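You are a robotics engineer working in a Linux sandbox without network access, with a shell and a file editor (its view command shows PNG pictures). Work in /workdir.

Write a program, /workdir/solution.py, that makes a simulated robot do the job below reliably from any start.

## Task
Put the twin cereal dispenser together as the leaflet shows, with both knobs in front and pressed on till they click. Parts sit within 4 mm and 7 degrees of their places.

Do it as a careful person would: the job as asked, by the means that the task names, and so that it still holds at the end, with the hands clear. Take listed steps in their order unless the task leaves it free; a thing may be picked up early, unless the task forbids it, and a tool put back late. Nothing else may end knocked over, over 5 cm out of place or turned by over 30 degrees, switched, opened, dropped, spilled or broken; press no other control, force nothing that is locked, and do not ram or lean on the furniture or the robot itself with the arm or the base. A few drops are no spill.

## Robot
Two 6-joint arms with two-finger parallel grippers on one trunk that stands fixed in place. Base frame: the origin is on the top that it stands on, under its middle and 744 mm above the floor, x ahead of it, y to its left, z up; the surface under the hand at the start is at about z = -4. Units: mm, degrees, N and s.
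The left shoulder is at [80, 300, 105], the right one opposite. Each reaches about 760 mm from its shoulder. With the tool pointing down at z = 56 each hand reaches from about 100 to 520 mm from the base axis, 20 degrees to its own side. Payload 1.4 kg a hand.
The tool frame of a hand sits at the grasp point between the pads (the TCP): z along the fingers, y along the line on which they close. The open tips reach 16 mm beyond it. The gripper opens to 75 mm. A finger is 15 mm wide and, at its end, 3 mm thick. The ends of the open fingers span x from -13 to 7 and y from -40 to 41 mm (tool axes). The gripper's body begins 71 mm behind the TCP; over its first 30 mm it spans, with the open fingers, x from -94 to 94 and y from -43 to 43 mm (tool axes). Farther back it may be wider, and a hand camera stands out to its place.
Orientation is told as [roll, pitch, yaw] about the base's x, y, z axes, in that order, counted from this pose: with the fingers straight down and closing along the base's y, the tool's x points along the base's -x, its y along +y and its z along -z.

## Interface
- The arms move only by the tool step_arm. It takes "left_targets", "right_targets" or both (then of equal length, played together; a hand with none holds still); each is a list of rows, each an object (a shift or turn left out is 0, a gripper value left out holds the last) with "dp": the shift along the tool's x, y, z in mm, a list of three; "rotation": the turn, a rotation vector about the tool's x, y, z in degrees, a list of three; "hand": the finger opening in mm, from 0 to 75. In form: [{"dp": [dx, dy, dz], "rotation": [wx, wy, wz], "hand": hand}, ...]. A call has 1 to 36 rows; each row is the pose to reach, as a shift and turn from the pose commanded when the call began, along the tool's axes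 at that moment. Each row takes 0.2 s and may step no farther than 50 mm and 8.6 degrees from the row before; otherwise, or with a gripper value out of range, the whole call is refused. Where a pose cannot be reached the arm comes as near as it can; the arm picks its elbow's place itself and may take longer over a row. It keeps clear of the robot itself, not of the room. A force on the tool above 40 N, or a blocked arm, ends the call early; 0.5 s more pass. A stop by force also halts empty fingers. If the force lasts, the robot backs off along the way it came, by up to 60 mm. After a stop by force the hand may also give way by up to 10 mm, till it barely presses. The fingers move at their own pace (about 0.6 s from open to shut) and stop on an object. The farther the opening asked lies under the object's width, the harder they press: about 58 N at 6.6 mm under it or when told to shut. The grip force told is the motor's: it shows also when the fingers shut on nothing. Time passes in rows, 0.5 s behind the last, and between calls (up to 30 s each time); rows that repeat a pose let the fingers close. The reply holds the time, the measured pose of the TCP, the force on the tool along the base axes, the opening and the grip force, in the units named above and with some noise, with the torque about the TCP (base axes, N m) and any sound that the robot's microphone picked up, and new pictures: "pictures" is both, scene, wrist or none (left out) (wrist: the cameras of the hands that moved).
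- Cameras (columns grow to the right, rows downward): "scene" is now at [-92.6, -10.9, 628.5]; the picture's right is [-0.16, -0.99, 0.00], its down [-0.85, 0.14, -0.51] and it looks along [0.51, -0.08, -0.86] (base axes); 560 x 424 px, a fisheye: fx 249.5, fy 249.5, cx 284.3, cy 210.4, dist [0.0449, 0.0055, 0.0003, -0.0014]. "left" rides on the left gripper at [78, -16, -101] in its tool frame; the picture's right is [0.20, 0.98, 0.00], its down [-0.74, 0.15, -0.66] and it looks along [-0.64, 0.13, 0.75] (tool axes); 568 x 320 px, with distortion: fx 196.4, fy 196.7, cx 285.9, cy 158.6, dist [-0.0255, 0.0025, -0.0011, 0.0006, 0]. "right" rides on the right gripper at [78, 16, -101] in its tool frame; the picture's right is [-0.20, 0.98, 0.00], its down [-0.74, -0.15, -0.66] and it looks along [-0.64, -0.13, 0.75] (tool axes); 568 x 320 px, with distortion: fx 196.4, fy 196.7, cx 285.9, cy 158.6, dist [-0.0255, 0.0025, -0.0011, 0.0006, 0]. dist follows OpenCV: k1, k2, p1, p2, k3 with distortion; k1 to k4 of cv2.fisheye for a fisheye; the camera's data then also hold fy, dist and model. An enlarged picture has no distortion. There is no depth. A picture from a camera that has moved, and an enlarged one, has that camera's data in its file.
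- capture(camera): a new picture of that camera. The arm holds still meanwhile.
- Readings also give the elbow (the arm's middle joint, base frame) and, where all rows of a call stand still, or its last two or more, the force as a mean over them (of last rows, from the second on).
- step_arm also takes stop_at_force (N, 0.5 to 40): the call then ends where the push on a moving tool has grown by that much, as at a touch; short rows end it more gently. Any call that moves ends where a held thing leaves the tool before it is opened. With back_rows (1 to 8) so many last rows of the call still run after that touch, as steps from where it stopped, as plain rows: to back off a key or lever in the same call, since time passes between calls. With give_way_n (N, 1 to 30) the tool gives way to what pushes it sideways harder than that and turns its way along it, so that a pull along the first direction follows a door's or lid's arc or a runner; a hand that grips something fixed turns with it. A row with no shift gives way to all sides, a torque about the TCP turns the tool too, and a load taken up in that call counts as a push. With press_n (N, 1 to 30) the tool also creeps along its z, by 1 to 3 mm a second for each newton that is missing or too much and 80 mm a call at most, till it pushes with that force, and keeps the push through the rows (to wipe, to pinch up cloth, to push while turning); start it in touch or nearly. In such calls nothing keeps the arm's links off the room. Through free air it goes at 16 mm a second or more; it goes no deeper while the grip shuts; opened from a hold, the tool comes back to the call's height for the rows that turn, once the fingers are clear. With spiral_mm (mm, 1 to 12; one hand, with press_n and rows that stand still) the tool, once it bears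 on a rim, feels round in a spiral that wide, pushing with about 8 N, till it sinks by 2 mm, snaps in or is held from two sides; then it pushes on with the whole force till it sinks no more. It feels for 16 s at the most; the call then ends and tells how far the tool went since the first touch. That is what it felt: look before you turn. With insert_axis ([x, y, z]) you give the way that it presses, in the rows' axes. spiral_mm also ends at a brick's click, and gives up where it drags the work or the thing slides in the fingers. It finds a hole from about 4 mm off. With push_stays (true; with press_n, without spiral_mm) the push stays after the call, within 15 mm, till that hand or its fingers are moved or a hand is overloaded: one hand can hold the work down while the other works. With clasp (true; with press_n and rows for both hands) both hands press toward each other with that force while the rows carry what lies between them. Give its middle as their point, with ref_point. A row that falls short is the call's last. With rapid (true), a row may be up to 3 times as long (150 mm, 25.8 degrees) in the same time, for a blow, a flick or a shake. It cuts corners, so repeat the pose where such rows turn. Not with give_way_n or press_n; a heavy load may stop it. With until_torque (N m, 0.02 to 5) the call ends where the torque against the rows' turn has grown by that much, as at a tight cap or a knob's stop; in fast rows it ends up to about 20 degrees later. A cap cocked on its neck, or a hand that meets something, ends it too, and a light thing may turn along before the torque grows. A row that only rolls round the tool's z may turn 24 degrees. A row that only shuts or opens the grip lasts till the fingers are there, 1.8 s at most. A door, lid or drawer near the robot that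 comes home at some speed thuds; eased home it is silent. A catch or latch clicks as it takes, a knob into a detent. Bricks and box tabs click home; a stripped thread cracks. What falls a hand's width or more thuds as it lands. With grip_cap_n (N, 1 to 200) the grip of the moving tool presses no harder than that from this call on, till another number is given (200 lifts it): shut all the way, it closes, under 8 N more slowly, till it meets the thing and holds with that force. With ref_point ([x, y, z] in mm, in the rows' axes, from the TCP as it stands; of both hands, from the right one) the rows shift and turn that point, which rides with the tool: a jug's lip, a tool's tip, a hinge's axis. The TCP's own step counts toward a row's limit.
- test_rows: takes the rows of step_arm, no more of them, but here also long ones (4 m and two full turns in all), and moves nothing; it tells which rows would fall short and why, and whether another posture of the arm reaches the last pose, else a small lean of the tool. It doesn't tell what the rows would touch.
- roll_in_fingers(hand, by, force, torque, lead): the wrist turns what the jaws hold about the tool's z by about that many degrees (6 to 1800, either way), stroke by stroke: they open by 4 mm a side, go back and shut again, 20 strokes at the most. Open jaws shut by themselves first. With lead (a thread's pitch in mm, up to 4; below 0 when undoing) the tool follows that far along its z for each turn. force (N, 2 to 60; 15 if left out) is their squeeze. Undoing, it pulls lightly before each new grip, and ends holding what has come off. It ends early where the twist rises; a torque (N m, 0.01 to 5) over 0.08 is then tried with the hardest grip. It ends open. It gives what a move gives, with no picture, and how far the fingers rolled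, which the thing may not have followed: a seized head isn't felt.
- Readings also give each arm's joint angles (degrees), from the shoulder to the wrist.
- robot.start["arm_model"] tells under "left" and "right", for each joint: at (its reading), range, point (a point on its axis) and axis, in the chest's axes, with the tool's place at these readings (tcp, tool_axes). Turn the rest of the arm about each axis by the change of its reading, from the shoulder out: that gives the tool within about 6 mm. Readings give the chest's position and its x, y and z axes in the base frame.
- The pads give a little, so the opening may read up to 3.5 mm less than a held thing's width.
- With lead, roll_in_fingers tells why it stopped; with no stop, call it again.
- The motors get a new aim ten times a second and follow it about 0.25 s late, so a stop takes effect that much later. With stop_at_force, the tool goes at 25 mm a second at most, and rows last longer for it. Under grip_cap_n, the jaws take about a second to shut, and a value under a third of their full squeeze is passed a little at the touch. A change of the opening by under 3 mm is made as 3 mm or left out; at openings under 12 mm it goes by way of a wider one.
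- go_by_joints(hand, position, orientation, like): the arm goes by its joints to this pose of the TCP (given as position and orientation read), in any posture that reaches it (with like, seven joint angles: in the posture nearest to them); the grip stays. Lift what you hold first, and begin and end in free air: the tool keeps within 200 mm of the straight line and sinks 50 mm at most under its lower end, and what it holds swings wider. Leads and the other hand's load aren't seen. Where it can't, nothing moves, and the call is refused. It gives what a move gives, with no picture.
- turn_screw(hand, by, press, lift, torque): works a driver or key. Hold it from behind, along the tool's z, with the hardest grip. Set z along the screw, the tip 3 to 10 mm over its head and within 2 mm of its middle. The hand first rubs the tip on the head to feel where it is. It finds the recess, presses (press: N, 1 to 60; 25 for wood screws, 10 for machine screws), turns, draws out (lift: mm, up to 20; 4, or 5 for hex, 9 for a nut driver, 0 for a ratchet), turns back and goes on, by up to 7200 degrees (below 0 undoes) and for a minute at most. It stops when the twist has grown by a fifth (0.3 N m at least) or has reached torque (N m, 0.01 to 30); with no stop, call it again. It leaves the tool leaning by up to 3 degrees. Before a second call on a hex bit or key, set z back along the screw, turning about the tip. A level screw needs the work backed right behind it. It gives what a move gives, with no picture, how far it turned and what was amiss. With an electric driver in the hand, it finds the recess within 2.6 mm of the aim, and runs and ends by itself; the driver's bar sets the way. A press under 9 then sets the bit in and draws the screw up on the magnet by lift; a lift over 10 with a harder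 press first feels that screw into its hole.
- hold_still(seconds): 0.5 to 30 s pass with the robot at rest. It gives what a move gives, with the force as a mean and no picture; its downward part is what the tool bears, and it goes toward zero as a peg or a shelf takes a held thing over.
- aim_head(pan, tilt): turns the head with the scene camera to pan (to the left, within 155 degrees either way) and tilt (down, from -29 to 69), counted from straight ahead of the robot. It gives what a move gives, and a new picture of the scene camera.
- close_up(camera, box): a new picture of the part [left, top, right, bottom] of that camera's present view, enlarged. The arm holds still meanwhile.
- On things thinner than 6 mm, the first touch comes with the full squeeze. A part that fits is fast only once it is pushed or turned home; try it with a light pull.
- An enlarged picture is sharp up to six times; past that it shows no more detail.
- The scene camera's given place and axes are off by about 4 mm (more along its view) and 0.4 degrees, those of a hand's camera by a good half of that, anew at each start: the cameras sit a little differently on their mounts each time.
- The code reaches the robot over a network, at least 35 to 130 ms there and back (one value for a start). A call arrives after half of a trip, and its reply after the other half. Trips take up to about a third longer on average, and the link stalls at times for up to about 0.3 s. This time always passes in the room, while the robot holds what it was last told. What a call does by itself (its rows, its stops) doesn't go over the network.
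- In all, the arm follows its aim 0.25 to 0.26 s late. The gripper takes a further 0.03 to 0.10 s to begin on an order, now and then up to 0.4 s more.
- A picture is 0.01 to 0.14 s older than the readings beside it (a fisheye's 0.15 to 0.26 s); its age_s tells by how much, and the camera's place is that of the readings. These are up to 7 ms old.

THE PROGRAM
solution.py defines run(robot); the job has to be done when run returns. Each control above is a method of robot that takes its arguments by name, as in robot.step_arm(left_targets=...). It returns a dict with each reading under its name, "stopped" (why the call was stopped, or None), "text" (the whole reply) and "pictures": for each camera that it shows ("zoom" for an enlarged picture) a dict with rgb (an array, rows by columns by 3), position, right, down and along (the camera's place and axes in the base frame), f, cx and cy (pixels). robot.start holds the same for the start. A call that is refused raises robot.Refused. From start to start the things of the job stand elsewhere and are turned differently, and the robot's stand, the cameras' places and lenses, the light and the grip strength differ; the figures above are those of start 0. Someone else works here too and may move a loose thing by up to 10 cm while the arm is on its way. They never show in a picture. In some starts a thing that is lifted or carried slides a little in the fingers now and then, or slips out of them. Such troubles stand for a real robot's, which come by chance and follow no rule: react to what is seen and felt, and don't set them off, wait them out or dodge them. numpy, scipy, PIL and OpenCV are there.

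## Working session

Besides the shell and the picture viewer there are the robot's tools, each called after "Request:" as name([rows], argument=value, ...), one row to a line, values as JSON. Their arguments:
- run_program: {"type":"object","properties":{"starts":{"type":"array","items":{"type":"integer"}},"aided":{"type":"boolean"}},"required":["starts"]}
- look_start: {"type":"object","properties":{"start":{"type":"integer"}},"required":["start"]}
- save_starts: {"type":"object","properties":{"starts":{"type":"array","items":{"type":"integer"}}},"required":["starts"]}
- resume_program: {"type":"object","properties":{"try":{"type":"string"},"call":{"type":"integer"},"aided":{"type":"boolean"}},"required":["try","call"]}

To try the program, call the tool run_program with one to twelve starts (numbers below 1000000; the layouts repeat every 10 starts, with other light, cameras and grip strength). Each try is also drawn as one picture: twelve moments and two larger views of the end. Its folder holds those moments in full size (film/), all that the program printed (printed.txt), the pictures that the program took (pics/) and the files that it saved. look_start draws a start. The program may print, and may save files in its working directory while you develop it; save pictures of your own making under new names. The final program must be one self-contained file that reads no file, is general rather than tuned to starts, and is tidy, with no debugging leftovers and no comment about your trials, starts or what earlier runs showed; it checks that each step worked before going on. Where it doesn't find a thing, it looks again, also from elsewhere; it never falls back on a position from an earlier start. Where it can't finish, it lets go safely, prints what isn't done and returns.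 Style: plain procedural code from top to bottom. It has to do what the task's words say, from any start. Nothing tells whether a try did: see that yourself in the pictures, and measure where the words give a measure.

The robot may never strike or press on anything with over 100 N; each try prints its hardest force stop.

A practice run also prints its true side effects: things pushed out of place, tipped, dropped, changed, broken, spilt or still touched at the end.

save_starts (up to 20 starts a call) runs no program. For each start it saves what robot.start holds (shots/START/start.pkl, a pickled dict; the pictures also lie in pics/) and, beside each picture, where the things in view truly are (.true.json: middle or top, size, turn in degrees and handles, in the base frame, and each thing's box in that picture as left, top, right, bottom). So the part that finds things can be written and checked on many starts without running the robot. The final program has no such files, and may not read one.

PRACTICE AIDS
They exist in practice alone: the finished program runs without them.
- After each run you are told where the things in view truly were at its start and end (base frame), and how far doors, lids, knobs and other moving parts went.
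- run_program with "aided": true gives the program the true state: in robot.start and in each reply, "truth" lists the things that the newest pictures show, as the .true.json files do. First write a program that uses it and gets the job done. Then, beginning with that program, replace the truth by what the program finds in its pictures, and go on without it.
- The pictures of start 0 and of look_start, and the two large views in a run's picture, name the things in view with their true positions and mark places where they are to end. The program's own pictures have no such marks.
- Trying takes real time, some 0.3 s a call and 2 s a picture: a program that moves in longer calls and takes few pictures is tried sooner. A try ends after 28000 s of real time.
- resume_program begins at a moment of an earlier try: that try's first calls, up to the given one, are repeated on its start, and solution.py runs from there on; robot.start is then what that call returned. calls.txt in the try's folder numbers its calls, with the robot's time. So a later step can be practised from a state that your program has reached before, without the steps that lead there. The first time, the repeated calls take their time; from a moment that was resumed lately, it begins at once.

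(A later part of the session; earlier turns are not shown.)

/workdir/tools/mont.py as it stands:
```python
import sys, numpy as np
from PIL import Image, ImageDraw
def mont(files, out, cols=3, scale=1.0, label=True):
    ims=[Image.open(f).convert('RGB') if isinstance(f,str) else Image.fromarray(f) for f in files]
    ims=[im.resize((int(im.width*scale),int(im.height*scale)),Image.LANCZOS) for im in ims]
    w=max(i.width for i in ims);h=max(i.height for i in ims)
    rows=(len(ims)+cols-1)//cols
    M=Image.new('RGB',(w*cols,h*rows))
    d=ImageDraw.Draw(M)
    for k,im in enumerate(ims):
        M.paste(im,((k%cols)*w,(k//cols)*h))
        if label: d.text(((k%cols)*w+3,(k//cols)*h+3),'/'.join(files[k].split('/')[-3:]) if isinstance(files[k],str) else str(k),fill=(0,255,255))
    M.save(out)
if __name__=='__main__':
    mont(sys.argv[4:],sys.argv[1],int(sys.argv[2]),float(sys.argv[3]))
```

```bash
cd /workdir && cat src/h_plan.py src/i_move.py
```

```text
# ---------------------------------------------------------------- planning

FAR = 40.0
JOINT_MARGIN = 6.0
SEATS = {'chute': ('stand', [(x, y, 95) for x, y in HOLES]), 'wheel': ('chute', [(0, 0, 45.25)]),
         'knob': ('wheel', [(-47, 0, 0)]), 'hopper': ('chute', [(0, 0, 52)]), 'lid': ('hopper', [(0, 0, 143)])}
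SEAT_DEPTH = {'chute': 18.5, 'wheel': 37.0, 'knob': 16.5, 'hopper': 10.0, 'lid': 7.0}
GRIP_WIDTH = {'chute': 58.0, 'wheel': 25.0, 'knob': 38.4, 'hopper': 3.5, 'lid': 25.6}
USUAL_LEAN = {'chute': 25, 'wheel': 25, 'knob': 45, 'hopper': 45, 'lid': 45}


def transformed(poses, points):
    return points @ poses[..., :3, :3].swapaxes(-1, -2) + poses[..., None, :3, 3]


def distance_to(shape, poses, points):
    """Least distance, up to FAR, of each set of points from a shape at one pose or at one pose each."""
    local = transformed(np.linalg.inv(poses), points)
    near = ((local > shape['corners'].min(0) - FAR) & (local < shape['corners'].max(0) + FAR)).all(-1)
    distance = np.full(near.shape, FAR)
    distance[near] = -depth_in(shape['solids'], local[near])
    return distance.min(-1)


def clearance(job, arm, postures, gap, spared=None):
    """For each posture, how near the arm, its hand and its load come to anything else."""
    links = link_poses(arm['side'], np.atleast_2d(postures))
    parts = [arm['hand']['shape']['surface']]
    parts += [finger['shape']['surface'] + [0, sign * gap / 2, 0] for finger, sign in zip(arm['fingers'], (1, -1))]
    if arm['load'] is not None and arm['load'] is not spared:
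        parts.append(apply(arm['load']['T'], arm['load']['shape']['surface']))
    hand = transformed(links[:, 6], np.vstack(parts))
    points = np.concatenate([hand] + [transformed(links[:, k], arm['links'][k]['shape']['surface']) for k in (2, 3)], 1)
    distances = [points[..., 2].min(1)] + [distance_to(arm['links'][k]['shape'], links[:, k], hand) - 8 for k in (0, 1)]
    low, high = points.min(1) - FAR, points.max(1) + FAR
    for frame in job['things'] + job['fixtures'] + limbs(job['arms'][OTHER[arm['side']]]):
        corners = extent(frame, 0)
        near = ((corners.max(0) > low) & (corners.min(0) < high)).all(1)
        if near.any() and frame is not spared and frame is not arm['load']:
            distances[0][near] = np.minimum(distances[0][near], distance_to(frame['shape'], where(frame), points[near]))
    return np.min(distances, axis=0)


def steps(start, goal, size):
    return np.linspace(start, goal, 2 + int(norm(goal - start) / size))[1:]


def find_route(job, arm, goal):
    """Postures that lead to the goal and keep well clear of things, but for the very ends."""
    ends = np.array([arm['posture'], goal])
    at_ends = clearance(job, arm, ends, arm['gap'])

    def is_free(a, b):
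        postures = steps(a, b, 4)
        needed = np.minimum(25, (at_ends - 3 + 0.8 * norm(postures[:, None] - ends, axis=2)).min(1))
        return all((clearance(job, arm, postures[k::3], arm['gap']) > needed[k::3]).all() for k in range(min(3, len(postures))))

    if is_free(*ends):
        return [goal]
    trees = [[[end]] for end in ends]
    for attempt in range(500):
        grown, other = trees[attempt % 2], trees[1 - attempt % 2]
        branch = grown[job['dice'].integers(len(grown))]
        via = branch[-1] + job['dice'].uniform(0, 0.6) * (ends.mean(0) - branch[-1])
        via = via + job['dice'].uniform(0.2, 1) * job['dice'].normal([0, -15, -8, 0, 0, 0], [15, 15, 15, 20, 15, 15])
        if joint_room(via) > JOINT_MARGIN and abs(via[4]) < 70 and is_free(branch[-1], via):
            grown.append(branch + [via])
            for partner in sorted(other, key=lambda path: len(path) + norm(path[-1] - via) / 50)[:3]:
                if is_free(via, partner[-1]):
                    route = grown[-1] + partner[::-1]
                    return (route[::-1] if attempt % 2 else route)[1:]
    raise Setback(f"there is no free way for the {arm['side']} arm")


def is_assembled(job, thing):
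    return any(frame is job['things'][0] for frame in lineage(thing))


def free_seats(job, kind):
    """Seats that wait for a part of this kind, as frames on the part that takes it."""
    holder_kind, spots = SEATS[kind]
    seats = [make_frame(pose(spot, [-rotvec(holder['T'])[0] if kind == 'knob' else 0, 0, 0]), holder) for holder in job['things'] for spot in spots
             if holder['kind'] == holder_kind and is_assembled(job, holder)]
    fitted = [where(thing)[:3, 3] for thing in job['things'] if thing['kind'] == kind and is_assembled(job, thing)]
    return [seat for seat in seats if all(norm(where(seat)[:3, 3] - spot) > 40 for spot in fitted)]


def off_seat(kind, seat, distance):
    """The part's pose so far before its seat: in front of it for a knob on its shaft, else above."""
    return where(seat) @ pose([-distance, 0, 0] if kind == 'knob' and seat['parent'] else [0, 0, distance])


def grasps(kind):
    """Tool poses on a part, in the part's axes, each with its lean."""
    for lean in np.arange(-15, 58, 2.5):
        slope = np.tan(np.radians(lean))
        tips = {'chute': [(12 * slope, 0, 36)], 'wheel': [(11 * slope, 0, 7.5)], 'knob': [(6 * min(slope, 1), 0, -7)],
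                'hopper': [(14 * slope, y, 130) for y in (-53.3, 53.3)], 'lid': [(7 * slope, 0, 20)]}[kind]
        for tip, heading in itertools.product(tips, (-30, 0, 30) if kind == 'lid' else (0,)):
            yield pose(turn=[0, 0, heading]) @ tool_pose(tip, 0, lean) @ pose([0, 0, -15]), lean


def backed_off(tool, distance, upwards=1.5):
    """A tool pose drawn back, upwards and along the fingers."""
    way = np.array([0, 0, upwards]) - tool[:3, 2]
    return pose(distance * way / norm(way)) @ tool


def plan_transfer(job, thing, seats, arms, origin=None):
    """The arm, grasp and seat that leave most room at both ends of a part's way, or None."""
    kind, options = thing['kind'], []
    tools, leans = map(np.array, zip(*grasps(kind)))
    for arm, seat, turn in itertools.product(arms, seats, range(0, 360, 360 // TURNS_ALIKE[kind])):
        taking = (where(thing) if origin is None else origin) @ pose(turn=[0, 0, turn]) @ tools
        poses = [taking, where(seat) @ tools, np.array([backed_off(tool, 55) for tool in taking]),
                 off_seat(kind, seat, SEAT_DEPTH[kind] + 12) @ tools]
        postures = joints_for(arm['side'], np.stack(poses, axis=1))
        room = np.minimum(joint_room(postures), 78 - abs(postures[..., 4])).min(1)
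        for k in np.flatnonzero(room > JOINT_MARGIN - 1):
            merit = min(room[k], 14) - 0.15 * abs(leans[k] - USUAL_LEAN[kind]) - 0.01 * abs(postures[k, :2, 4:]).sum()
            options.append({'merit': merit, 'arm': arm, 'seat': seat, 'turn': turn, 'grasp': tools[k],
                            'postures': postures[k], 'thing': thing})
    best = None
    for option in sorted(options, key=lambda option: -option['merit']):
        if best and option['merit'] <= best['merit']:
            break
        free = clearance(job, option['arm'], option['postures'], GRIP_WIDTH[kind] + 16, thing)
        free = min(free[[0, 2]].min(), free[[1, 3]].min() + (6 if option['seat']['parent'] else 0))
        option['merit'] -= max(0, (7 if kind in REST_HEIGHT else 14) - free)
        if free > 4 and (best is None or option['merit'] > best['merit']):
            best = dict(option, free=free)
    return best

# ---------------------------------------------------------------- moving

FRICTION = np.array([0.28, 0.7, 0.75, 0.58, 0.38, 0.3])
STIFFNESS = np.array([80.0, 80, 80, 10, 10, 10])


def motor_angles(arm, postures):
    """What the motors read when the arm truly has these postures."""
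    angles = postures
    for _ in range(5):
        angles = angles + postures - joints_for(arm['side'], true_pose(arm['side'], arm['errors'], angles))
    return angles


def play(job, arm, commands, gap=None, **options):
    """Sends the motors through these angles."""
    side = arm['side']
    commands = np.vstack([steps(a, b, 3.2) for a, b in zip([arm['command'], *commands], commands)])
    for chunk in np.split(commands, range(36, len(commands), 36)):
        changes = [offset(forward(side, arm['command']), T) for T in forward(side, chunk)]
        rows = [{'dp': change[:3].tolist(), 'rotation': change[3:].tolist()} for change in changes]
        if gap is not None:
            rows[0]['hand'] = float(gap)
        reply = call(job, 'step_arm', **{side + '_targets': rows}, **options)
        if reply['stopped'] or 'out of reach' in reply['text']:
            arm.update(command=arm['angles'], adrift=True)
            raise Setback(f"the {side} arm stopped: {reply['stopped'] or 'out of reach'}")
        arm['command'] = chunk[-1]


def follow(job, arm, postures, gap=None):
    """Moves through postures, leading each joint by its friction and its sag."""
    angles = motor_angles(arm, np.array(postures))
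    commands, way = [], np.zeros(6)
    for before, after in zip([arm['angles'], *angles], angles):
        way = np.where(abs(after - before) > 1e-6, np.sign(after - before), way)
        commands.append(after + arm['sag'] + way * FRICTION)
    play(job, arm, commands, gap)


def anchor(job, arm):
    """Makes the commanded pose known again, which it is not at the start and after a stop."""
    T = forward(arm['side'], arm['command'])
    orientation = Rotation.from_matrix(T[:3, :3] @ DOWN).as_euler('xyz', degrees=True)
    call(job, 'go_by_joints', hand=arm['side'], position=T[:3, 3].tolist(), orientation=orientation.tolist())
    arm['adrift'] = False


def travel(job, arm, goal, gap=None):
    route = find_route(job, arm, goal)
    follow(job, arm, np.vstack([steps(a, b, 3) for a, b in zip([arm['posture'], *route], route)]), gap)
    if arm['adrift']:
        anchor(job, arm)
    arm['sag'] += 0.7 * np.clip(goal - arm['posture'], -3, 3)


def park(job, arm):
    """Takes an arm up and out of the head's view of the table."""
    goal = joints_for(arm['side'], tool_pose([280, BASE[arm['side']][1], 440], 0, 82))
    if norm(goal - arm['posture']) > 8:
        travel(job, arm, goal)


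def straight(arm, start, goal, size):
    """Postures along a straight way of the tool, both ends included."""
    change = offset(start, goal)
    count = 1 + int(max(norm(change[:3]) / size, norm(change[3:]) / 2))
    postures = joints_for(arm['side'], np.array([moved(start, change * k / count) for k in range(count + 1)]))
    if joint_room(postures).min() < 0:
        raise Setback(f"the {arm['side']} arm does not reach far enough")
    return postures


def glide(job, arm, start, goal, tolerance):
    """Runs up to the goal, each joint always the same way, till the readings say that it is there."""
    postures = straight(arm, start, goal, 3.5)
    way = postures[-1] - postures[0]
    run_up = np.copysign(np.maximum(abs(way), 0.5), way + 0.05)
    postures -= np.linspace(1, 0, len(postures))[:, None] * (run_up - way)
    point = np.zeros(3) if arm['load'] is None else arm['load']['T'][:3, 3]
    for attempt in range(8):
        follow(job, arm, [postures[0], *postures])
        arm['sag'] += (0.5 if attempt else 0.9) * np.clip(postures[-1] - arm['posture'], -1.5, 1.5)
        if norm(apply(goal, point) - apply(arm['hand']['T'], point)) < tolerance * (1 + attempt / 8):
            return


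def go_on(job, arm, shift, size=2.0):
    """Shifts the tool from where it is, keeping the lead that the motors have now."""
    angles = motor_angles(arm, straight(arm, arm['hand']['T'], pose(shift) @ arm['hand']['T'], size))
    play(job, arm, angles[1:] + arm['command'] - angles[0])


def lead_for_force(arm, point, force):
    """How far the motors have to be led so that this point of the tool pushes with this force."""
    links = link_poses(arm['side'], arm['posture'])
    return np.degrees(np.cross(joint_axes(links), point - links[:6, :3, 3]) @ force / 1000 / STIFFNESS)


def move_to(job, arm, goal, size=5.0):
    follow(job, arm, straight(arm, arm['hand']['T'], goal, size)[1:])


def set_gap(job, arm, gap):
    play(job, arm, [arm['command']] * 2, gap)


def watch(job, arm, target, distances, rises):
    """Takes a hand's camera to a free place from which it sees the target, so far off and so steeply."""
    side, best = arm['side'], (-np.inf, None)
    mount = job['cameras'][side]['camera']['T']
    for _ in range(80):
        aside, distance, rise = job['dice'].uniform(*np.transpose([(-40, 40), distances, rises]))
        heading = bearing(target - BASE[side]) + aside
        eye = target - distance * (rot([0, 0, heading]) @ rot([0, rise, 0]))[:, 0]
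        tool = tool_pose(eye, heading, 62 - rise) @ pose(-mount[:3, 3])
        posture = joints_for(side, tool)
        if joint_room(posture) > 10 and abs(posture[4]) < 60 and clearance(job, arm, posture, 75)[0] > 30:
            sight = target + 70 * (eye - target) / distance + box(*[(-25, 0, 25)] * 3)
            others = job['things'] + limbs(job['arms'][OTHER[side]])
            covered = np.any([hidden(frame, sight, eye, 0) for frame in others], axis=0).mean()
            best = max(best, (-covered - distance / 1000 - abs(aside) / 400, posture), key=lambda option: option[0])
    if best[1] is None:
        return False
    travel(job, arm, best[1], 75)
    return True
```

```bash
cd /workdir && cat src/j_job.py; cat dev/wrap.py dev/m3.py tools/mk.sh tools/n.sh
```

```text
# ---------------------------------------------------------------- the job

LYING = np.array([3.0, 3.0, 0.0, 0.0, 0.0, 5.0])
HELD = {'chute': [2, 0.7, 3.5, 0.7, 2.5, 0.7], 'wheel': [2, 0.7, 3.5, 3, 2.5, 0.7], 'knob': [2, 0.7, 3.5, 3, 1.5, 0.4],
        'hopper': [3, 2, 3.5, 1.5, 2, 0.7], 'lid': [2, 0.7, 3.5, 0.7, 2.5, 2]}
SEATED = {'stand': [1, 1, 0, 0, 0, 0.5], 'chute': [0.8, 0.8, 0.4, 0.5, 0.5, 1.2], 'wheel': [1.2, 0.5, 0.4, 10, 0.7, 0.7],
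          'knob': [2, 0.4, 0.4, 10, 1, 1], 'hopper': [1, 1, 1, 1, 1, 1.5], 'lid': [1.5, 1.5, 1.5, 1.5, 1.5, 1.5]}


def find_everything(job):
    """Finds the stand and the parts from the head, and levels the head's camera on them."""
    for arm in job['arms'].values():
        move_to(job, arm, tool_pose(arm['hand']['T'][:3, 3] + [0, 0, 110], 0, 30), 15)
        park(job, arm)
    picture = call(job, 'aim_head', pan=10, tilt=55)['pictures']['scene']
    head = make_frame(pose([0, 0, 4]) @ told_pose(picture))
    job['cameras']['scene'] = make_view(picture, head)
    views = survey(job)
    search(job, views, 'scene', 'stand', 1)
    stand = job['things'][0]
    bounds = [box((170, 900), (-900, 900), (0, 900)), box((-900, 900), (-900, -620), (0, 900))]
    job['fixtures'] += [make_frame(stand['T'], None, make_shape([body], 200)) for body in bounds]
    for kind in ('chute', 'wheel', 'hopper', 'lid', 'knob'):
        search(job, views, 'scene', kind, 2)
    free = [(head, [0, 0, 8, 0.4, 0.4, 0.4])] + [(thing, [4, 4, 0, 0, 0, 2]) for thing in job['things']]
    for _ in range(4):
        fit([thing['view'] for thing in job['things']], job['things'], free, everything(job), 0)


def calibrate(job, arm):
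    """Learns where the hand's camera sits and how far the arm is from its readings."""
    side, stand = arm['side'], job['things'][0]
    camera = job['cameras'][side]['camera']
    for rises in ((40, 55), (15, 30)):
        watch(job, arm, apply(stand['T'], [-40, 0, 60]), (300, 400), rises)
        view = take_view(job, side, apply(arm['hand']['T'], box((-20, 8), (-55, 55), (-25, 20))))
        fit([view], arm['fingers'], [(camera, [2.5, 2.5, 3.5, 0.15, 0.15, 0.15])], arm['fingers'], 120)
        view = take_view(job, side)
        for _ in range(2):
            measure(job, [view], [(stand, np.zeros(6))], 300)


def look_at_part(job, arm, thing, wide):
    views = [take_view(job, arm['side'], extent(thing, 14))]
    if wide and 'dist' not in views[0]:
        views.append(take_view(job, arm['side']))
    if not measure(job, views, [(thing, LYING)]):
        raise Setback(f"a {thing['kind']} is not where it was")


def pick(job, plan):
    arm, thing, grasp = plan['arm'], plan['thing'], plan['grasp']
    width = GRIP_WIDTH[thing['kind']]
    thing['T'] = moved(thing['T'], [0, 0, 0, 0, 0, plan['turn']])
    travel(job, arm, plan['postures'][2], width + 17)
    for start, end in ((55, 25), (25, 0), (12, 0), (12, 0)):
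        look_at_part(job, arm, thing, start == 55)
        tool = where(thing) @ grasp
        if norm(offset(tool, arm['hand']['T'])[:3]) < 2:
            break
        glide(job, arm, backed_off(tool, start), backed_off(tool, end), 3 if end else 1.3)
    set_gap(job, arm, 0)
    if not -3.5 < arm['gap'] - width < 3:
        raise Setback(f"the fingers did not get hold of the {thing['kind']}")
    arm['load'] = thing
    thing.update(parent=arm['hand'], T=inv(moved(grasp, offset(tool, arm['hand']['T']) * [1, 0, 1, 0, 1, 0])))
    move_to(job, arm, pose([0, 0, 45]) @ arm['hand']['T'])
    if not measure(job, [take_view(job, arm['side'], extent(thing, 10))], [(thing, HELD[thing['kind']])]):
        raise Setback(f"the {thing['kind']} is not in the hand")


def look_at_seat(job, arm, thing, seat, cameras):
    mouth = apply(off_seat(thing['kind'], seat, SEAT_DEPTH[thing['kind']]), box(*[(-55, 55)] * 3))
    views = [take_view(job, name, mouth) for name in cameras]
    holders = [(holder, SEATED[holder['kind']]) for holder in lineage(seat['parent'])]
    if not measure(job, views, [(thing, HELD[thing['kind']])] + holders):
        raise Setback(f"the {thing['kind']} is not in the hand")


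def line_up(job, arm, thing, seat, cameras):
    """Brings the held part just before its seat, till the pictures show it in line."""
    kind = thing['kind']
    for distance in SEAT_DEPTH[kind] + np.array([10, 3, 3, 3, 3]):
        start, goal = (off_seat(kind, seat, d) @ inv(thing['T']) for d in (distance + 9, distance))
        glide(job, arm, start, goal, 0.5 if distance < SEAT_DEPTH[kind] + 5 else 2)
        look_at_seat(job, arm, thing, seat, cameras)
        miss = offset(off_seat(kind, seat, SEAT_DEPTH[kind] + 3), where(thing))
        note('line_up', kind, miss)
        if norm(np.delete(miss[:3], 0 if kind == 'knob' else 2)) < 0.7 and norm(miss[:3]) < 2 and norm(miss[3:]) < 1.2:
            return


def let_go(job, arm, holder):
    thing, arm['load'] = arm['load'], None
    attach(thing, holder)
    play(job, arm, [arm['angles'] + arm['sag']])
    set_gap(job, arm, GRIP_WIDTH[thing['kind']] + 12)
    move_to(job, arm, backed_off(arm['hand']['T'], 50, 0.2 if holder else 1.5))


def press_on(job, arm, knob):
    """Pushes the knob ever harder, and downwards too so that the stand stays put, till it clicks."""
    rest, start = arm['angles'] + arm['sag'], where(knob)[:3, 3]
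    lead = lead_for_force(arm, start, job['things'][0]['T'][:3, :3] @ [1, 0, -0.9])
    for force in range(6, 29, 2):
        if 'snap' in job['heard'] or norm(where(knob)[:3, 3] - start) > 12:
            break
        play(job, arm, [rest + force * lead] * 3)
        note('press', force, where(knob)[:3, 3] - start, arm['force'])
    play(job, arm, steps(arm['command'], rest, 1))


def place(job, plan):
    arm, thing, seat = plan['arm'], plan['thing'], plan['seat']
    kind, cameras = thing['kind'], [arm['side']]
    travel(job, arm, joints_for(arm['side'], off_seat(kind, seat, SEAT_DEPTH[kind] + 20) @ inv(thing['T'])))
    if kind in ('hopper', 'lid'):
        cameras.append('scene')
        if watch(job, job['arms'][OTHER[arm['side']]], where(seat)[:3, 3], (220, 330), (0, 20)):
            cameras.append(OTHER[arm['side']])
    look_at_seat(job, arm, thing, seat, cameras)
    for attempt in range(3):
        line_up(job, arm, thing, seat, cameras)
        checkpoint(job, 'lined')
        job['heard'] = ''
        inwards = (where(seat) - off_seat(kind, seat, 1))[:3, 3]
        go_on(job, arm, inwards * (SEAT_DEPTH[kind] + 8))
        short = (where(seat) - where(thing))[:3, 3] @ inwards
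        note('down', kind, offset(where(seat), where(thing)), arm['force'])
        if short < 3:
            break
        move_to(job, arm, pose(-inwards * (SEAT_DEPTH[kind] + 10 - short)) @ arm['hand']['T'])
    if kind == 'knob':
        press_on(job, arm, thing)
    let_go(job, arm, seat['parent'])
    look_at_seat(job, arm, thing, seat, cameras)
    note('seated', kind, offset(where(seat), where(thing)))


def put_down(job, plan):
    arm, thing, spot = plan['arm'], plan['thing'], where(plan['seat'])
    travel(job, arm, joints_for(arm['side'], pose([0, 0, 40]) @ spot @ inv(thing['T'])))
    if not measure(job, [take_view(job, arm['side'])], [(thing, HELD[thing['kind']])]):
        raise Setback(f"the {thing['kind']} is not in the hand")
    glide(job, arm, *(pose([0, 0, height]) @ spot @ inv(thing['T']) for height in (25, 10)), 2)
    go_on(job, arm, [0, 0, -15])
    let_go(job, arm, None)
    thing['T'] = spot


def plan_detour(job, thing, seats):
    """A plan to put a part on a free spot of the table from which it can go to a seat."""
    kind, arms, options = thing['kind'], job['arms'].values(), []
    for _ in range(250):
        x, y, heading = job['dice'].uniform((130, -330, -40), (480, 450, 40))
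        spot = make_frame(pose([x, y, REST_HEIGHT.get(kind, 0)], [0, 0, heading]))
        surface = apply(spot['T'], thing['shape']['surface'])
        if len(options) < 25 and all(distance_to(other['shape'], where(other), surface) > 35
                                     for other in everything(job) if other is not thing):
            first = plan_transfer(job, thing, [spot], arms)
            second = first and plan_transfer(job, thing, seats, arms, spot['T'])
            if second:
                options.append(dict(first, merit=second['merit'] + min(0, first['free'] - 7)))
    return max(options, key=lambda option: option['merit'], default=None)


def install(job, kind):
    """Takes one more part of this kind a step nearer to its seat."""
    for arm in job['arms'].values():
        park(job, arm)
    seat = free_seats(job, kind)[0]
    loose = [thing for thing in job['things'] if thing['kind'] == kind and not is_assembled(job, thing)]
    thing = max(loose, key=lambda thing: thing['T'][1, 3] * apply(inv(job['things'][0]['T']), where(seat)[:3, 3])[1])
    plan = plan_transfer(job, thing, [seat], job['arms'].values())
    if plan is None or plan['merit'] < 0:
        plan = plan_detour(job, thing, [seat])
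    note('plan', kind, plan['arm']['side'], plan['merit'], plan['free'], np.degrees(np.arccos(-plan['grasp'][2, 2])), where(plan['seat'])[:3, 3])
    pick(job, plan)
    (place if plan['seat']['parent'] else put_down)(job, plan)

# ======== DEV
import pickle,time,traceback,base64,os
np.set_printoptions(precision=2,suppress=True,linewidth=200)
DEV=dict(n=0,t=0,log=[],notes=[],fits=[],ck={},truth=None)
def note(*a):
    DEV['notes'].append('%d %.0fs '%(DEV['n'],DEV['t'])+' '.join('%.2f'%x if isinstance(x,float) else str(x) for x in a))
_call=call
def call(job,control,**k):
    DEV['n']+=1;r=_call(job,control,**k);DEV['t']=r.get('time',DEV['t']);DEV['job']=job
    for p in r['pictures'].values(): p['n']=DEV['n']
    DEV['log'].append((DEV['n'],control,k,{a:b for a,b in r.items() if a!='pictures'},{h:dict(command=a['command'],angles=a['angles'],sag=a['sag'].copy(),errors=a['errors'].copy()) for h,a in job['arms'].items()}))
    extra={a:b for a,b in r.items() if 'sound' in a or 'heard' in a}
    if r['stopped'] or extra: note('REPLY',control,r['stopped'],extra)
    return r
def snap(job):
    ev=everything(job);ix=lambda f:next((i for i,g in enumerate(ev) if g is f),None)
    return dict(things=[{**{k:v for k,v in t.items() if k not in('shape','view','parent','seat')},'parent':ix(t['parent'])} for t in job['things']],
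        arms={h:{k:(ix(v) if k=='load' else np.copy(v) if isinstance(v,np.ndarray) else v) for k,v in a.items() if k not in('hand','fingers','links')} for h,a in job['arms'].items()},
        cams={n:v['camera']['T'] for n,v in job['cameras'].items()},fix=[(f['T'],f['shape']['bodies']) for f in job['fixtures']])
def restore(job,s):
    job['things']=[dict(t,shape=SHAPES[t['kind']]) for t in s['things']];ev=everything(job)
    for t in job['things']: t['parent']=None if t['parent'] is None else ev[t['parent']]
    for h,a in job['arms'].items():
        a.update({k:np.copy(v) if isinstance(v,np.ndarray) else v for k,v in s['arms'][h].items()});a['load']=None if a['load'] is None else ev[a['load']];place_arm(a)
    for n,T in s['cams'].items(): job['cameras'][n]['camera']['T']=T
    job['fixtures']=[make_frame(T,None,make_shape(b,200)) for T,b in s['fix']]
def checkpoint(job,name): DEV['ck'][DEV['n']]=snap(job);note('CHECKPOINT',name)
def packview(job,v):
    return dict({k:v[k] for k in('f','fy','cx','cy','dist','model','n') if k in v},cam=next(n for n,c in job['cameras'].items() if c['camera'] is v['camera']),jpg=cv2.imencode('.jpg',np.asarray(v['rgb']),[1,96])[1])
_measure=measure
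def measure(job,views,subjects,*a,**k):
    s0=snap(job);H={h:x['hand']['T'] for h,x in job['arms'].items()};T0=subjects[0][0]['T']
    ok=_measure(job,views,subjects,*a,**k)
    DEV['fits'].append(dict(n=DEV['n'],views=[packview(job,v) for v in views],before=s0,after=snap(job),subjects=[(next((i for i,t in enumerate(job['things']) if t is f),None),sp) for f,sp in subjects],ok=ok))
    note('  measure',subjects[0][0]['kind'],ok,float(DEV['found'][0]),'d',offset(T0,subjects[0][0]['T']).round(1),*[(h[0]+str(offset(H[h],x['hand']['T']).round(1))) for h,x in job['arms'].items() if x['hand']['T'] is not H[h]])
    return ok
_fit=fit
def fit(views,frames,free,*a,**k):
    T0=free[0][0]['T'];r=_fit(views,frames,free,*a,**k);DEV['found']=r[0]
    if free[0][0]['shape'] is None: note('  camfit',r[0],offset(T0,free[0][0]['T']))
    return r
_best_fit=best_fit
def best_fit(job,views,thing,poses,spread):
    r=_best_fit(job,views,thing,poses,spread)
    if views[0].get('n')==DEV['n']: note('  best_fit',thing['kind'],float(r),thing['T'][:3,3].round(),round(bearing(thing['T'][:,0])))
    return r
_glide=glide
def glide(job,arm,start,goal,tol):
    n=DEV['n'];_glide(job,arm,start,goal,tol);note('  glide',DEV['n']-n,(arm['hand']['T']-goal)[:3,3],'sag',arm['sag'])
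_set_gap=set_gap
def set_gap(job,arm,gap,*a,**k):
    _set_gap(job,arm,gap,*a,**k);note('  gap',gap,arm['gap'])
def vs_truth(job):
    for t in job['robot'].start.get('truth',[])[:11]:
        n=t['name'].split()[-1];G=pose(t['centre'][:2]+[REST_HEIGHT.get(n,0)],[0,0,t['yaw']+90])@pose([9.4 if n=='wheel' else 0,0,0])
        e=min((offset(G,where(x)) for x in job['things'] if x['kind']==n),key=lambda e:norm(e[:3]),default=None)
        if e is None or norm(e[:3])>14 or abs(wrapped(e[5],360/TURNS_ALIKE[n]))>6: note('WRONG',n,t['centre'],e)
def run(robot):
    t0=time.time()
    try: dev_run(robot)
    except Exception: note('EXC',traceback.format_exc()[-900:])
    finally:
        note('real %.0f cpu %.0f'%(time.time()-t0,time.process_time()))
        open('notes.txt','w').write('\n'.join(DEV['notes'])+'\n')
        pickle.dump(dict(start=DEV.get('start',robot.start),**{k:DEV[k] for k in('log','fits','ck')}),open('log.pkl','wb'))
        print('\n'.join(l for l in DEV['notes'] if any(w in l for w in('EXC','WRONG','SETBACK','real')))[-700:])
import types
def resume(robot):
    st=robot.start;robot_=types.SimpleNamespace(start=dict(st,pictures={n:dict(p,rgb=np.zeros(p['size']+(3,),np.uint8)) for n,p in CAMS.items()}))
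    DEV['start']=robot_.start;job=make_job(robot_);job['robot']=robot;restore(job,STATE);take_readings(job,st);return job
def dev_run(robot):
    job=resume(robot);arm=job['arms']['left'];thing=arm['load']
    wheel=max((t for t in job['things'] if t['kind']=='wheel'),key=lambda t:where(t)[1,3])
    press_on(job,arm,thing);let_go(job,arm,wheel)
    for kind in ('knob','hopper','lid'):
        for _ in range(4):
            checkpoint(job,kind)
            if free_seats(job,kind): install(job,kind)
#!/bin/bash
# mk.sh main.py [rundir call]
cd /workdir; cat src/*.py > /tmp/sol.py
grep -q '^def run(' /tmp/sol.py && echo "final_run=run" >> /tmp/sol.py
cat dev/wrap.py >> /tmp/sol.py
if [ -n "$2" ]; then python3 -c "
import pickle,base64
L=pickle.load(open('runs/$2/log.pkl','rb'))
print('STATE,CAMS=pickle.loads(base64.b64decode(%r))'%base64.b64encode(pickle.dumps((L['ck'][$3],{n:dict(p,rgb=None,size=p['rgb'].shape[:2]) for n,p in L['start']['pictures'].items()}))))" >> /tmp/sol.py; fi
cat $1 >> /tmp/sol.py; python3 -c "exec(open('/tmp/sol.py').read())" && cp /tmp/sol.py solution.py
#!/bin/bash
cut -c1-170 /workdir/runs/$1*/notes.txt | sed 's/  */ /g;s/\[ /[/g' | grep -v "${2:-zzzz}"
```

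```bash
cd /workdir && ls . dev tools runs shots v | head -150; cat tools/dv.py tools/ed.py dev/shapefit.py dev/finger.py
```

```text
.:
dev
pics
runs
shots
solution.py
src
start0
tools
v

dev:
armfit.py
armfit2.py
armfit3.py
bundle.py
cue.py
exp1.py
exp2.py
exp3.py
exp4.py
exphead.py
finger.py
kin0.py
kp.py
m1.py
m2.py
m3.py
models.py
shapefit.py
t_find.py
t_plan.py
views.pkl
wrap.py

runs:
002_start0
003_start3
004_start3
005_start3
006_start0
006_start26
006_start7
007_start0
008_start0
009_start0
010_start0
011_start0

shots:
0
1
10
11
12
13
16
17
18
19
2
3
4
5
6
7
8
9

tools:
dv.py
ed.py
ld.py
mk.sh
mont.py
n.sh

v:
a.png
b.png
import pickle,sys,glob,json,time
sys.path.insert(0,'/workdir/tools')
from mont import mont
from PIL import Image
for f in sorted(glob.glob('/workdir/src/*.py')): exec(compile(open(f).read(),f,'exec'))
np.set_printoptions(precision=2,suppress=True,linewidth=200,floatmode='fixed',sign=' ')
def rundir(n): return glob.glob("/workdir/runs/"+("%03d_start%d"%n if isinstance(n,tuple) else f"{int(n):03d}_*"))[0]
def load(n): return pickle.load(open(rundir(n)+'/log.pkl','rb'))
def picfile(f):
    c=json.load(open(f[:-4]+'.json'));c['rgb']=np.array(Image.open(f).convert('RGB'));return c
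def draw(view,frames,blockers=(),s=1.0,gamma=.8,crop=None):
    im=cv2.resize(np.asarray(view['rgb']),None,fx=s,fy=s,interpolation=cv2.INTER_CUBIC)
    im=(255*(im/255)**gamma).astype(np.uint8)
    allp=[]
    for fr in frames:
        P,px,n,o=visible_edges(view,fr,blockers)
        for p,oo in zip(px,o):
            q=(p+.5)*s-.5;allp.append(q)
            cv2.circle(im,(int(round(q[0]*16)),int(round(q[1]*16))),14,(0,255,255) if oo else (255,0,255),-1,cv2.LINE_AA,4)
    if crop and allp:
        c=((np.min(allp,0)+np.max(allp,0))/2).astype(int);x0=max(0,c[0]-crop[0]//2);y0=max(0,c[1]-crop[1]//2)
        im=im[y0:y0+crop[1],x0:x0+crop[0]]
    return im
def read(r,h): return pose(r[h+'_position'],Rotation.from_euler('xyz',r[h+'_orientation'],degrees=True).as_matrix()@DOWN)
def plot(series,W=500,H=330,lines=True):
    im=np.full((H,W,3),255,np.uint8);A=np.vstack([np.c_[x,y] for x,y in series]);lo,hi=A.min(0),A.max(0)+1e-6
    cols=[(255,0,0),(0,150,0),(0,0,255),(200,120,0),(150,0,150),(0,150,150)]
    for k,(x,y) in enumerate(series):
        P=((np.c_[x,y]-lo)/(hi-lo)*[W-20,40-H]+[10,H-20]).astype(np.int32)
        if lines: cv2.polylines(im,[P],False,cols[k%6],1,cv2.LINE_AA)
        for p in P: cv2.circle(im,tuple(int(v) for v in p),2,cols[k%6],-1)
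    cv2.putText(im,f'x {lo[0]:.1f}..{hi[0]:.1f} y {lo[1]:.1f}..{hi[1]:.1f}',(20,H-4),0,.45,(0,0,0))
    return im
import types,re
_w=open('/workdir/dev/wrap.py').read();exec(_w[_w.index('def snap'):_w.index('def checkpoint')])
def mkjob(L): return make_job(types.SimpleNamespace(start=L['start']))
def unpack(job,f,when='after'):
    restore(job,f[when])
    return [make_view(dict(v,rgb=cv2.imdecode(v['jpg'],1)),job['cameras'][v['cam']]['camera']) for v in f['views']]
def showfits(run,ns,out='v/a.png',cols=2,s=1.4,when='after',gamma=.6,raw=False):
    L=load(run);job=mkjob(L);ims=[]
    for n in ns:
        f=[f for f in L['fits'] if f['n']==n][-1]
        for v in unpack(job,f,when): ims.append(draw(v,[] if raw else job['things'],everything(job),s=s*(.8 if v['size'][1]>400 else 1),gamma=gamma))
    mont(ims,out,cols)
import re
def sub(f,a,b):
    p='/workdir/src/'+f;s=open(p).read();assert a in s,(f,a);open(p,'w').write(s.replace(a,b))
def redef(f,name,new):
    p='/workdir/src/'+f;s=open(p).read();a=s.index('def '+name+'(');m=re.search(r'\n\n\n(?=\S)',s[a:])
    open(p,'w').write(s[:a]+(new.strip('\n')+(s[a+m.start():] if m else '\n') if new else s[a+m.end():] if m else ''))
from scipy.spatial import cKDTree
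def bundle(P,build,groups,fixed=(),iters=7,sig0=3,prior=.5):
    """groups: list of (views, frames, free, blockers); frames' shapes replaced by build(P)[frame['key']]"""
    keys=[k for k in P if k not in fixed]
    for it,sig in enumerate(np.geomspace(sig0,.9,iters)):
        SH=build(P);D={n:[] for n in SH}
        for k in keys:
            S2=build(dict(P,**{k:P[k]+.003}))
            for n,sh in SH.items():
                s2=S2[n];d,i=cKDTree(np.c_[s2['point'],s2['n1']+s2['n2']]).query(np.c_[sh['point'],sh['n1']+sh['n2']])
                D[n].append((s2['point'][i]-sh['point'])/.003*(d<.02)[:,None])
        tree={n:cKDTree(SH[n]['point']) for n in SH};Hs=np.eye(len(keys))*prior;g=np.zeros(len(keys));FS=[]
        for pairs,free in groups:
            m6=6*len(free);H=np.zeros((m6+len(keys),)*2);b=np.zeros(len(H));fr2=[(f,np.diag(s)) for f,s in free]
            for v,frames,bl in pairs:
              for fr in frames: fr['shape']=SH[fr['key']]
              for fr in frames:
                pts,px,nr,o=visible_edges(v,fr,bl);T=where(fr)
                if len(pts)<10: continue
                idx=tree[fr['key']].query(apply(inv(T),pts))[1]
                unit=np.hypot(.5,.3*v['f']/apply(inv(where(v['camera'])),pts)[:,2:])
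                A=np.einsum('na,nak->nk',nr,pixel_rates(v,fr,pts,px,fr2))/unit
                B=np.array([((project(v,pts+.01*d[idx]@T[:3,:3].T)-px)*nr).sum(1)*100 for d in D[fr['key']]]).T/unit
                pl,stg=edges_nearby(v,px,nr,int(8+3*sig));pl=pl/unit
                m=(stg*np.exp(-.5*(pl/sig)**2))**2;share=m/(.03+m.sum(1,keepdims=True))*.3*np.where(o,1,.5)[:,None];FS.append(np.sqrt(m.max(1)).mean())
                Jm=np.c_[A,B];H+=(Jm.T*share.sum(1))@Jm;b+=(share*pl).sum(1)@Jm
            H[:m6,:m6]+=np.eye(m6)
            b[:m6]-=np.concatenate([offset(f.setdefault('T0',f['T']),f['T'])/np.maximum(s,1e-3)*(np.array(s)>0) for f,s in free])
            Hi=np.linalg.inv(H[:m6,:m6]);K=H[m6:,:m6]@Hi;Hs+=H[m6:,m6:]-K@H[:m6,m6:];g+=b[m6:]-K@b[:m6]
            free[0][0]['upd']=(Hi@b[:m6],K.T)
        dp=np.clip(np.linalg.solve(Hs,g),-1,1)
        for k,d in zip(keys,dp): P[k]+=d
        for pairs,free in groups:
            a,Kt=free[0][0]['upd']
            for (f,s),c in zip(free,(a-Kt@dp).reshape(-1,6)): f['T']=moved(f['T'],c*s)
    sd=np.sqrt(np.diag(np.linalg.inv(Hs)))
    print(len(groups),round(np.mean(FS),3),' '.join(f'{k}={P[k]:.2f}'+('?' if s>.3 else '') for k,s in zip(keys,sd)))
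exec(open('/workdir/tools/dv.py').read());exec(open('/workdir/dev/shapefit.py').read())
def lev(p,k,z): return np.array([[p['f'+k],p['i'+k],z],[p['f'+k],p['t'+k],z],[p['b'+k],p['i'+k],z],[p['b'+k],p['t'+k],z]])
def build(p):
    B=[np.vstack([lev(p,'0',p['z0']),lev(p,'1',p['z1'])]),np.vstack([lev(p,'1',p['z1']),lev(p,'2',-45)])]
    return {s:make_shape([b*[1,s,1] for b in B],2) for s in (1,-1)}
P=dict(z0=16,f0=4,b0=-4,t0=2,i0=0,z1=-8,f1=7,b1=-22,t1=6,i1=0,f2=10,b2=-58,t2=19,i2=0)
SH=build(P)
def group(items,h):
    cam=None;pairs=[]
    for pic,r in items:
        cam=cam or make_frame(inv(read(r,h))@told_pose(pic))
        F=[dict(make_frame(pose([0,s*r[h+'_finger_gap']/2,0]),None,SH[s]),key=s) for s in (1,-1)]
        pairs.append((make_view(pic,cam),F,F))
    return pairs,[(cam,np.array([2,2,2.5,.25,.25,.25]))]
G=[];L=load(5)
for h in BASE:
    it=[]
    for n,k,r,*c in L:
        if 'left_position' in r: last=r
        if n=='close_up' and k['camera']==h: it.append((r['pictures']['zoom'],last))
    G.append(group(it,h))
for f in sorted(glob.glob('shots/*/start.pkl')):
    st=pickle.load(open(f,'rb'))
    for h in BASE: G.append(group([(st['pictures'][h],st)],h))
bundle(P,build,G,iters=14,sig0=8,fixed=('i0','i1'))
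bundle(P,build,G,iters=10,sig0=3,fixed=('i0','i1'))
E=np.array([offset(g[1][0][0]['T0'],g[1][0][0]['T']) for g in G]);print(E[:2],E[2::2].mean(0),E[3::2].mean(0),E.std(0))
mont([draw(*G[a][0][b],gamma=.55) for a,b in ((0,0),(0,2),(0,5),(1,0),(1,2),(1,4),(2,0),(3,0),(5,0))],'v/a.png',3)
```

```bash
cd /workdir && tools/n.sh 011 'glide' | sed -n 25,200p; cat shots/0/pics/*scene*.true.json | head -c 3000
```

```text
39 531s press 6 [-0.11 0.09 -0.41] [-5.7 1.5 2.1]
40 532s press 8 [-0.64 0.52 -1.54] [-7.2 1.1 4. ]
41 534s press 10 [-0.57 0.52 -2.23] [-7.8 0.9 6.6]
42 535s press 12 [-0.08 0.71 -2.32] [-9. 1.7 8. ]
43 536s press 14 [0.55 0.77 -2.95] [-10.9 2.2 9.6]
44 537s press 16 [1.03 0.86 -3.15] [-13. 2.3 11.3]
45 538s REPLY step_arm None {'heard': 'snap'}
45 538s press 18 [2.06 1.2 -3.1 ] [-17.9 4.4 13.7]
48 543s gap 50.40 50.20
50 546s measure knob True 0.56 d [0.1 0.4 2.1 -0.8 -0.4 0.1] l[-1. 0.6 0.5 -0.2 0.3 -0.2]
50 546s seated knob [-2.92 -0.04 1.81 -0.55 0.42 -0.86]
50 546s CHECKPOINT knob
50 546s CHECKPOINT knob
50 546s CHECKPOINT knob
50 546s CHECKPOINT hopper
52 559s plan hopper left 12.61 23.60 47.50 [365.61 9.81 147.7 ]
55 568s measure hopper True 0.49 d [-3. -1.5 0. 0. 0. -1.2] l[-0.2 -2.2 -1.4 -0.1 -0.3 0.7]
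57 572s measure hopper True 0.58 d [0.2 1.1 0. 0. 0. 0.9] l[-0.2 -0.9 -0.4 0.1 -0.2 -0.3]
60 577s measure hopper True 0.71 d [0.2 -0.9 0. 0. 0. -0.9] l[-0. 0.1 -0.6 -0. 0.2 -0.3]
61 579s gap 0 2.70
63 582s measure hopper True 0.70 d [-1. 0.6 -2.5 -0.5 2.2 -0.3] l[0.1 0.6 1.1 -0. 0. 0.1]
68 594s measure hopper True 0.49 d [-0.6 -1.6 2.8 0.3 -2.4 -1. ] l[-0.2 -2.8 4.8 -0.9 -0.3 -0.4] r[-0.8 -1. 1.7 -0.4 0.1 0.6]
73 600s measure hopper True 0.47 d [-0.9 -0.3 -0. -0.2 0.2 -0.1] l[0.3 0.4 -1.1 0.2 -0. -0.1] r[0.2 -0.2 -0.1 0.1 0. 0. ]
73 600s line_up hopper [-2.32 -0.63 7.41 -0.47 0.11 0.02]
78 605s measure hopper True 0.48 d [1.8 0.3 -0.1 0.1 -0.1 -0.3] l[0.5 -0.2 -0.3 0. 0.1 0.1] r[0. -0.1 -0.1 0. 0. 0. ]
78 605s line_up hopper [1.05 -0.11 0.24 0.11 -0.03 -0.64]
87 620s measure hopper True 0.48 d [0.1 0. 0. -0. -0.1 0.2] l[0. 0.6 -0.3 -0. 0. -0.1] r[-0.2 -0. 0.1 -0. -0. -0. ]
87 620s line_up hopper [-0.39 0.18 -0.04 0.05 0.28 0.28]
87 620s CHECKPOINT lined
88 623s down hopper [0.29 0.16 8.25 -1.05 -1.22 0.25] [-0.6 -0.2 3.3]
93 627s measure hopper True 0.49 d [-2.1 -0.1 0.2 0.1 0.1 0.2] l[-0.6 -0.1 -1.6 0.3 -0.2 -0.2] r[-0. 0. 0.1 0. 0. 0. ]
93 627s line_up hopper [-2.94 -0.64 8.57 -0.26 -0.33 0.05]
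102 641s measure hopper True 0.51 d [3.4 0.6 -5.2 0. -0.9 0.3] l[0.7 -0.4 -2.8 0.3 -0.1 0.1] r[0.1 -0. -0.1 0. 0. -0. ]
102 641s line_up hopper [0.53 0.35 -3.49 -0.16 -0.07 0.09]
112 658s measure hopper True 0.52 d [0.2 0.2 -0.1 0.1 0. -0. ] l[0. 0.3 -0.4 0. -0. -0.1] r[-0.1 0.1 0.1 0. -0. -0. ]
112 658s line_up hopper [-0.65 -0.01 0.01 0.13 -0.43 -0.25]
112 658s CHECKPOINT lined
113 662s down hopper [-1.01 -1.29 2.84 -0.71 -1.04 -0.4 ] [1.5 -1.3 2.7]
115 664s gap 15.50 16.00
119 666s measure hopper True 0.46 d [0.4 -0.2 -0. 0.3 0.3 0.2] l[-0.3 0.4 -0.7 0.1 -0.1 0.4] r[0.1 0.1 -0.1 -0. -0. -0. ]
119 666s seated hopper [-0.62 -1.49 2.81 -0.42 -0.75 -0.19]
119 666s CHECKPOINT hopper
122 682s plan hopper left 13.57 32.00 45.00 [386.67 138.45 147.57]
124 686s measure hopper True 0.50 d [1. -2.8 0. 0. 0. 0.8] l[-4.3 -0.1 1.9 0.2 0.4 -0.5]
126 690s measure hopper True 0.57 d [-0.9 2.3 0. 0. 0. 0.1] l[0.4 4.4 1. -0.1 -0. -0.4]
129 696s measure hopper True 0.71 d [-1. -0.1 0. 0. 0. -0.6] l[0.1 0.2 0. 0.1 0.1 -0. ]
130 697s gap 0 2.70
132 700s measure hopper True 0.75 d [-0.9 -0.3 0. -0.3 0.2 -0.5] l[0.4 -0. 1. 0.1 -0. 0.1]
139 719s measure hopper True 0.49 d [0.1 0.5 -0.1 0.2 -0. 0.1] l[1.1 -0.2 -3. 0.2 0.1 -0.2] r[0.5 1.7 0.2 -0.2 0.3 -0.1]
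144 724s measure hopper True 0.45 d [0.2 -0.6 -0.1 -0.2 -0. -0.4] l[1.1 -1.1 0. 0.1 0.2 0. ] r[-0.1 -0. 0.2 0. 0. 0.1]
144 724s line_up hopper [-1.38 -0.6 5.84 0.02 0.27 -0.46]
152 736s measure hopper True 0.46 d [1.3 0.1 -0.1 -0.1 -0.1 0.2] l[0.8 -0.2 -0.2 0. 0. -0.1] r[-0.1 0.2 0.2 0.1 0. 0. ]
152 736s line_up hopper [0.49 0.07 -0.2 -0.07 -0.14 0.19]
152 736s CHECKPOINT lined
153 739s down hopper [3.26 -1.23 11.19 -0.74 -2.8 -0.01] [-1.5 0.2 5.4]
158 743s measure hopper True 0.44 d [-1.5 -0.1 0.1 0.1 0.2 -0.1] l[0.1 0. 0.1 0. 0.1 -0. ] r[0. 0.1 -0. 0. 0. -0. ]
158 743s line_up hopper [-2.05 0.29 7.24 0.09 0.42 -0.21]
169 761s measure hopper True 0.46 d [0.3 0.2 -0. 0.1 -0.1 0. ] l[-0.2 0.3 0.5 -0. 0. 0. ] r[0. 0. -0. 0. 0. -0.]
169 761s line_up hopper [0.49 -0.09 -0.24 0.09 -0.02 0.22]
169 761s CHECKPOINT lined
170 764s down hopper [2.35 -0.78 10.73 -0.53 -2.38 0.21] [-0.6 -0.9 3.9]
175 768s measure hopper True 0.44 d [1.1 0.2 -0.1 -0.1 -0. 0. ] l[-0.1 -0.2 -0.3 0.1 -0. 0.1] r[0. 0.1 -0. 0. -0. 0. ]
175 768s line_up hopper [0.07 0.15 7.12 -0.05 0.08 -0.11]
179 771s measure hopper True 0.46 d [-1.1 -0.2 0.1 0.1 0.1 -0.1] l[-0.3 0.2 0.3 0.1 -0. 0. ] r[-0. -0. -0.1 -0. 0. 0. ]
179 771s line_up hopper [-0.82 -0.08 -0.38 0.18 0.15 0.18]
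185 778s measure hopper True 0.47 d [1.2 0.1 -0.1 -0.2 -0.1 0.2] l[0.6 0.2 0.5 -0.1 0.1 -0.1] r[-0. 0.1 0. 0. 0. 0. ]
185 778s line_up hopper [1.13 0.48 -0.85 -0.3 -0.01 0.01]
195 795s measure hopper True 0.46 d [-1. -0.3 0.1 0.1 0.1 -0.2] l[-0.7 -0.2 -0.5 0. -0.1 0. ] r[-0.1 -0.1 0. 0. 0. -0. ]
195 795s line_up hopper [-0.8 -0.71 1.3 0.06 0.16 -0.04]
202 804s measure hopper True 0.46 d [1. 0.4 -0.1 0. -0.1 0.2] l[0.4 -0.1 0.1 0. 0. 0. ] r[-0. -0. 0. -0. 0. 0.]
202 804s line_up hopper [1.13 0.03 -0.54 0.15 -0.16 0.34]
202 804s CHECKPOINT lined
203 808s down hopper [3.19 -1.6 11.01 -0.69 -2.84 0.23] [0. 0.2 3.8]
206 811s gap 15.50 16.00
210 814s measure hopper False 0.17 d [0. 0. 0. 0. 0. 0.]
210 814s EXC Traceback (most recent call last):
 File "solution.py", line 1192, in run
 try: dev_run(robot)
 ~~~~~~~^^^^^^^
 File "solution.py", line 1211, in dev_run
 if free_seats(job,kind): install(job,kind)
 ~~~~~~~^^^^^^^^^^
 File "solution.py", line 1131, in install
 (place if plan['seat']['parent'] else put_down)(job, plan)
 ~~~~~~~~~~~~~~~~~~~~~~~~~~~~~~~~~~~~~~~~~~~~~~~^^^^^^^^^^^
 File "solution.py", line 1088, in place
 look_at_seat(job, arm, thing, seat, cameras)
 ~~~~~~~~~~~~^^^^^^^^^^^^^^^^^^^^^^^^^^^^^^^^
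 File "solution.py", line 1029, in look_at_seat
 raise Setback(f"the {thing['kind']} is not in the hand")
<run_path>.Setback: the hopper is not in the hand

210 814s real 476 cpu 24
{"time_s": 0.0, "things": [{"name": "dispenser stand", "centre": [381.0, 75.0, 53.0], "size": [270.0, 160.0, 113.0], "yaw": -99.0, "tilt": 0, "foot_top_z": [-4.0, 109.0], "box": [182, 147, 277, 210]}, {"name": "dispenser chute", "centre": [241.0, 307.0, 27.0], "size": [58.0, 58.0, 62.0], "yaw": -138.0, "tilt": 0, "foot_top_z": [-4.0, 58.0], "box": [140, 216, 172, 249]}, {"name": "paddle wheel", "centre": [259.0, 401.0, 17.0], "size": [46.0, 41.0, 84.0], "yaw": -76.0, "tilt": 90, "foot_top_z": [-4.0, 37.0], "box": [124, 221, 139, 247]}, {"name": "cereal hopper", "centre": [442.0, 312.0, 71.0], "size": [110.0, 110.0, 150.0], "yaw": -94.0, "tilt": 0, "foot_top_z": [-4.0, 146.0], "box": [136, 139, 180, 194]}, {"name": "hopper lid", "centre": [459.0, 490.0, 13.0], "size": [112.0, 112.0, 33.0], "yaw": -101.0, "tilt": 0, "foot_top_z": [-4.0, 29.0], "box": [104, 175, 129, 202]}, {"name": "dispenser chute", "centre": [140.0, 16.0, 27.0], "size": [58.0, 58.0, 62.0], "yaw": -61.0, "tilt": 0, "foot_top_z": [-4.0, 58.0], "box": [243, 236, 276, 271]}, {"name": "paddle wheel", "centre": [222.0, -106.0, 17.0], "size": [46.0, 41.0, 84.0], "yaw": -116.0, "tilt": 90, "foot_top_z": [-4.0, 37.0], "box": [292, 209, 311, 236]}, {"name": "cereal hopper", "centre": [389.0, -148.0, 71.0], "size": [110.0, 110.0, 150.0], "yaw": -110.0, "tilt": 0, "foot_top_z": [-4.0, 146.0], "box": [283, 129, 329, 189]}, {"name": "hopper lid", "centre": [394.0, -343.0, 13.0], "size": [112.0, 112.0, 33.0], "yaw": -85.0, "tilt": 0, "foot_top_z": [-4.0, 29.0], "box": [339, 154, 380, 186]}, {"name": "dispenser knob", "centre": [306.0, 492.0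, 13.0], "size": [38.0, 33.0, 24.0], "yaw": -114.0, "tilt": 90, "foot_top_z": [-4.0, 29.0], "box": [106, 218, 118, 231]}, {"name": "dispenser knob", "centre": [233.0, -220.0, 13.0], "size": [38.0, 33.0, 24.0], "yaw": -130.0, "tilt": 90, "foot_top_z": [-4.0, 29.0], "box": [332, 207, 346, 221]}, {"name": "oatmeal box", "centre": [639.0, -340.0, 81.0], "size": [130.0, 70.0, 170.0], "yaw": -102.0, "tilt": 0, "foot_top_z": [-4.0, 166.0], "box": [320, 81, 357, 131]}, {"name": "oatmeal box", "centre": [609.0, -487.0, 81.0], "size": [130.0, 70.0, 170.0], "yaw": -102.0, "tilt": 0, "foot_top_z": [-4.0, 166.0], "box": [356, 84, 391, 135]}, {"name": "cereal dispenser leaflet", "centre": [694.0, 391.0, 129.0], "size": [420.0, 193.0, 265.0], "yaw": -100.0, "tilt": 0, "foot_top_z": [-4.0, 261.0], "box": [81, 65, 214, 163]}]}
```

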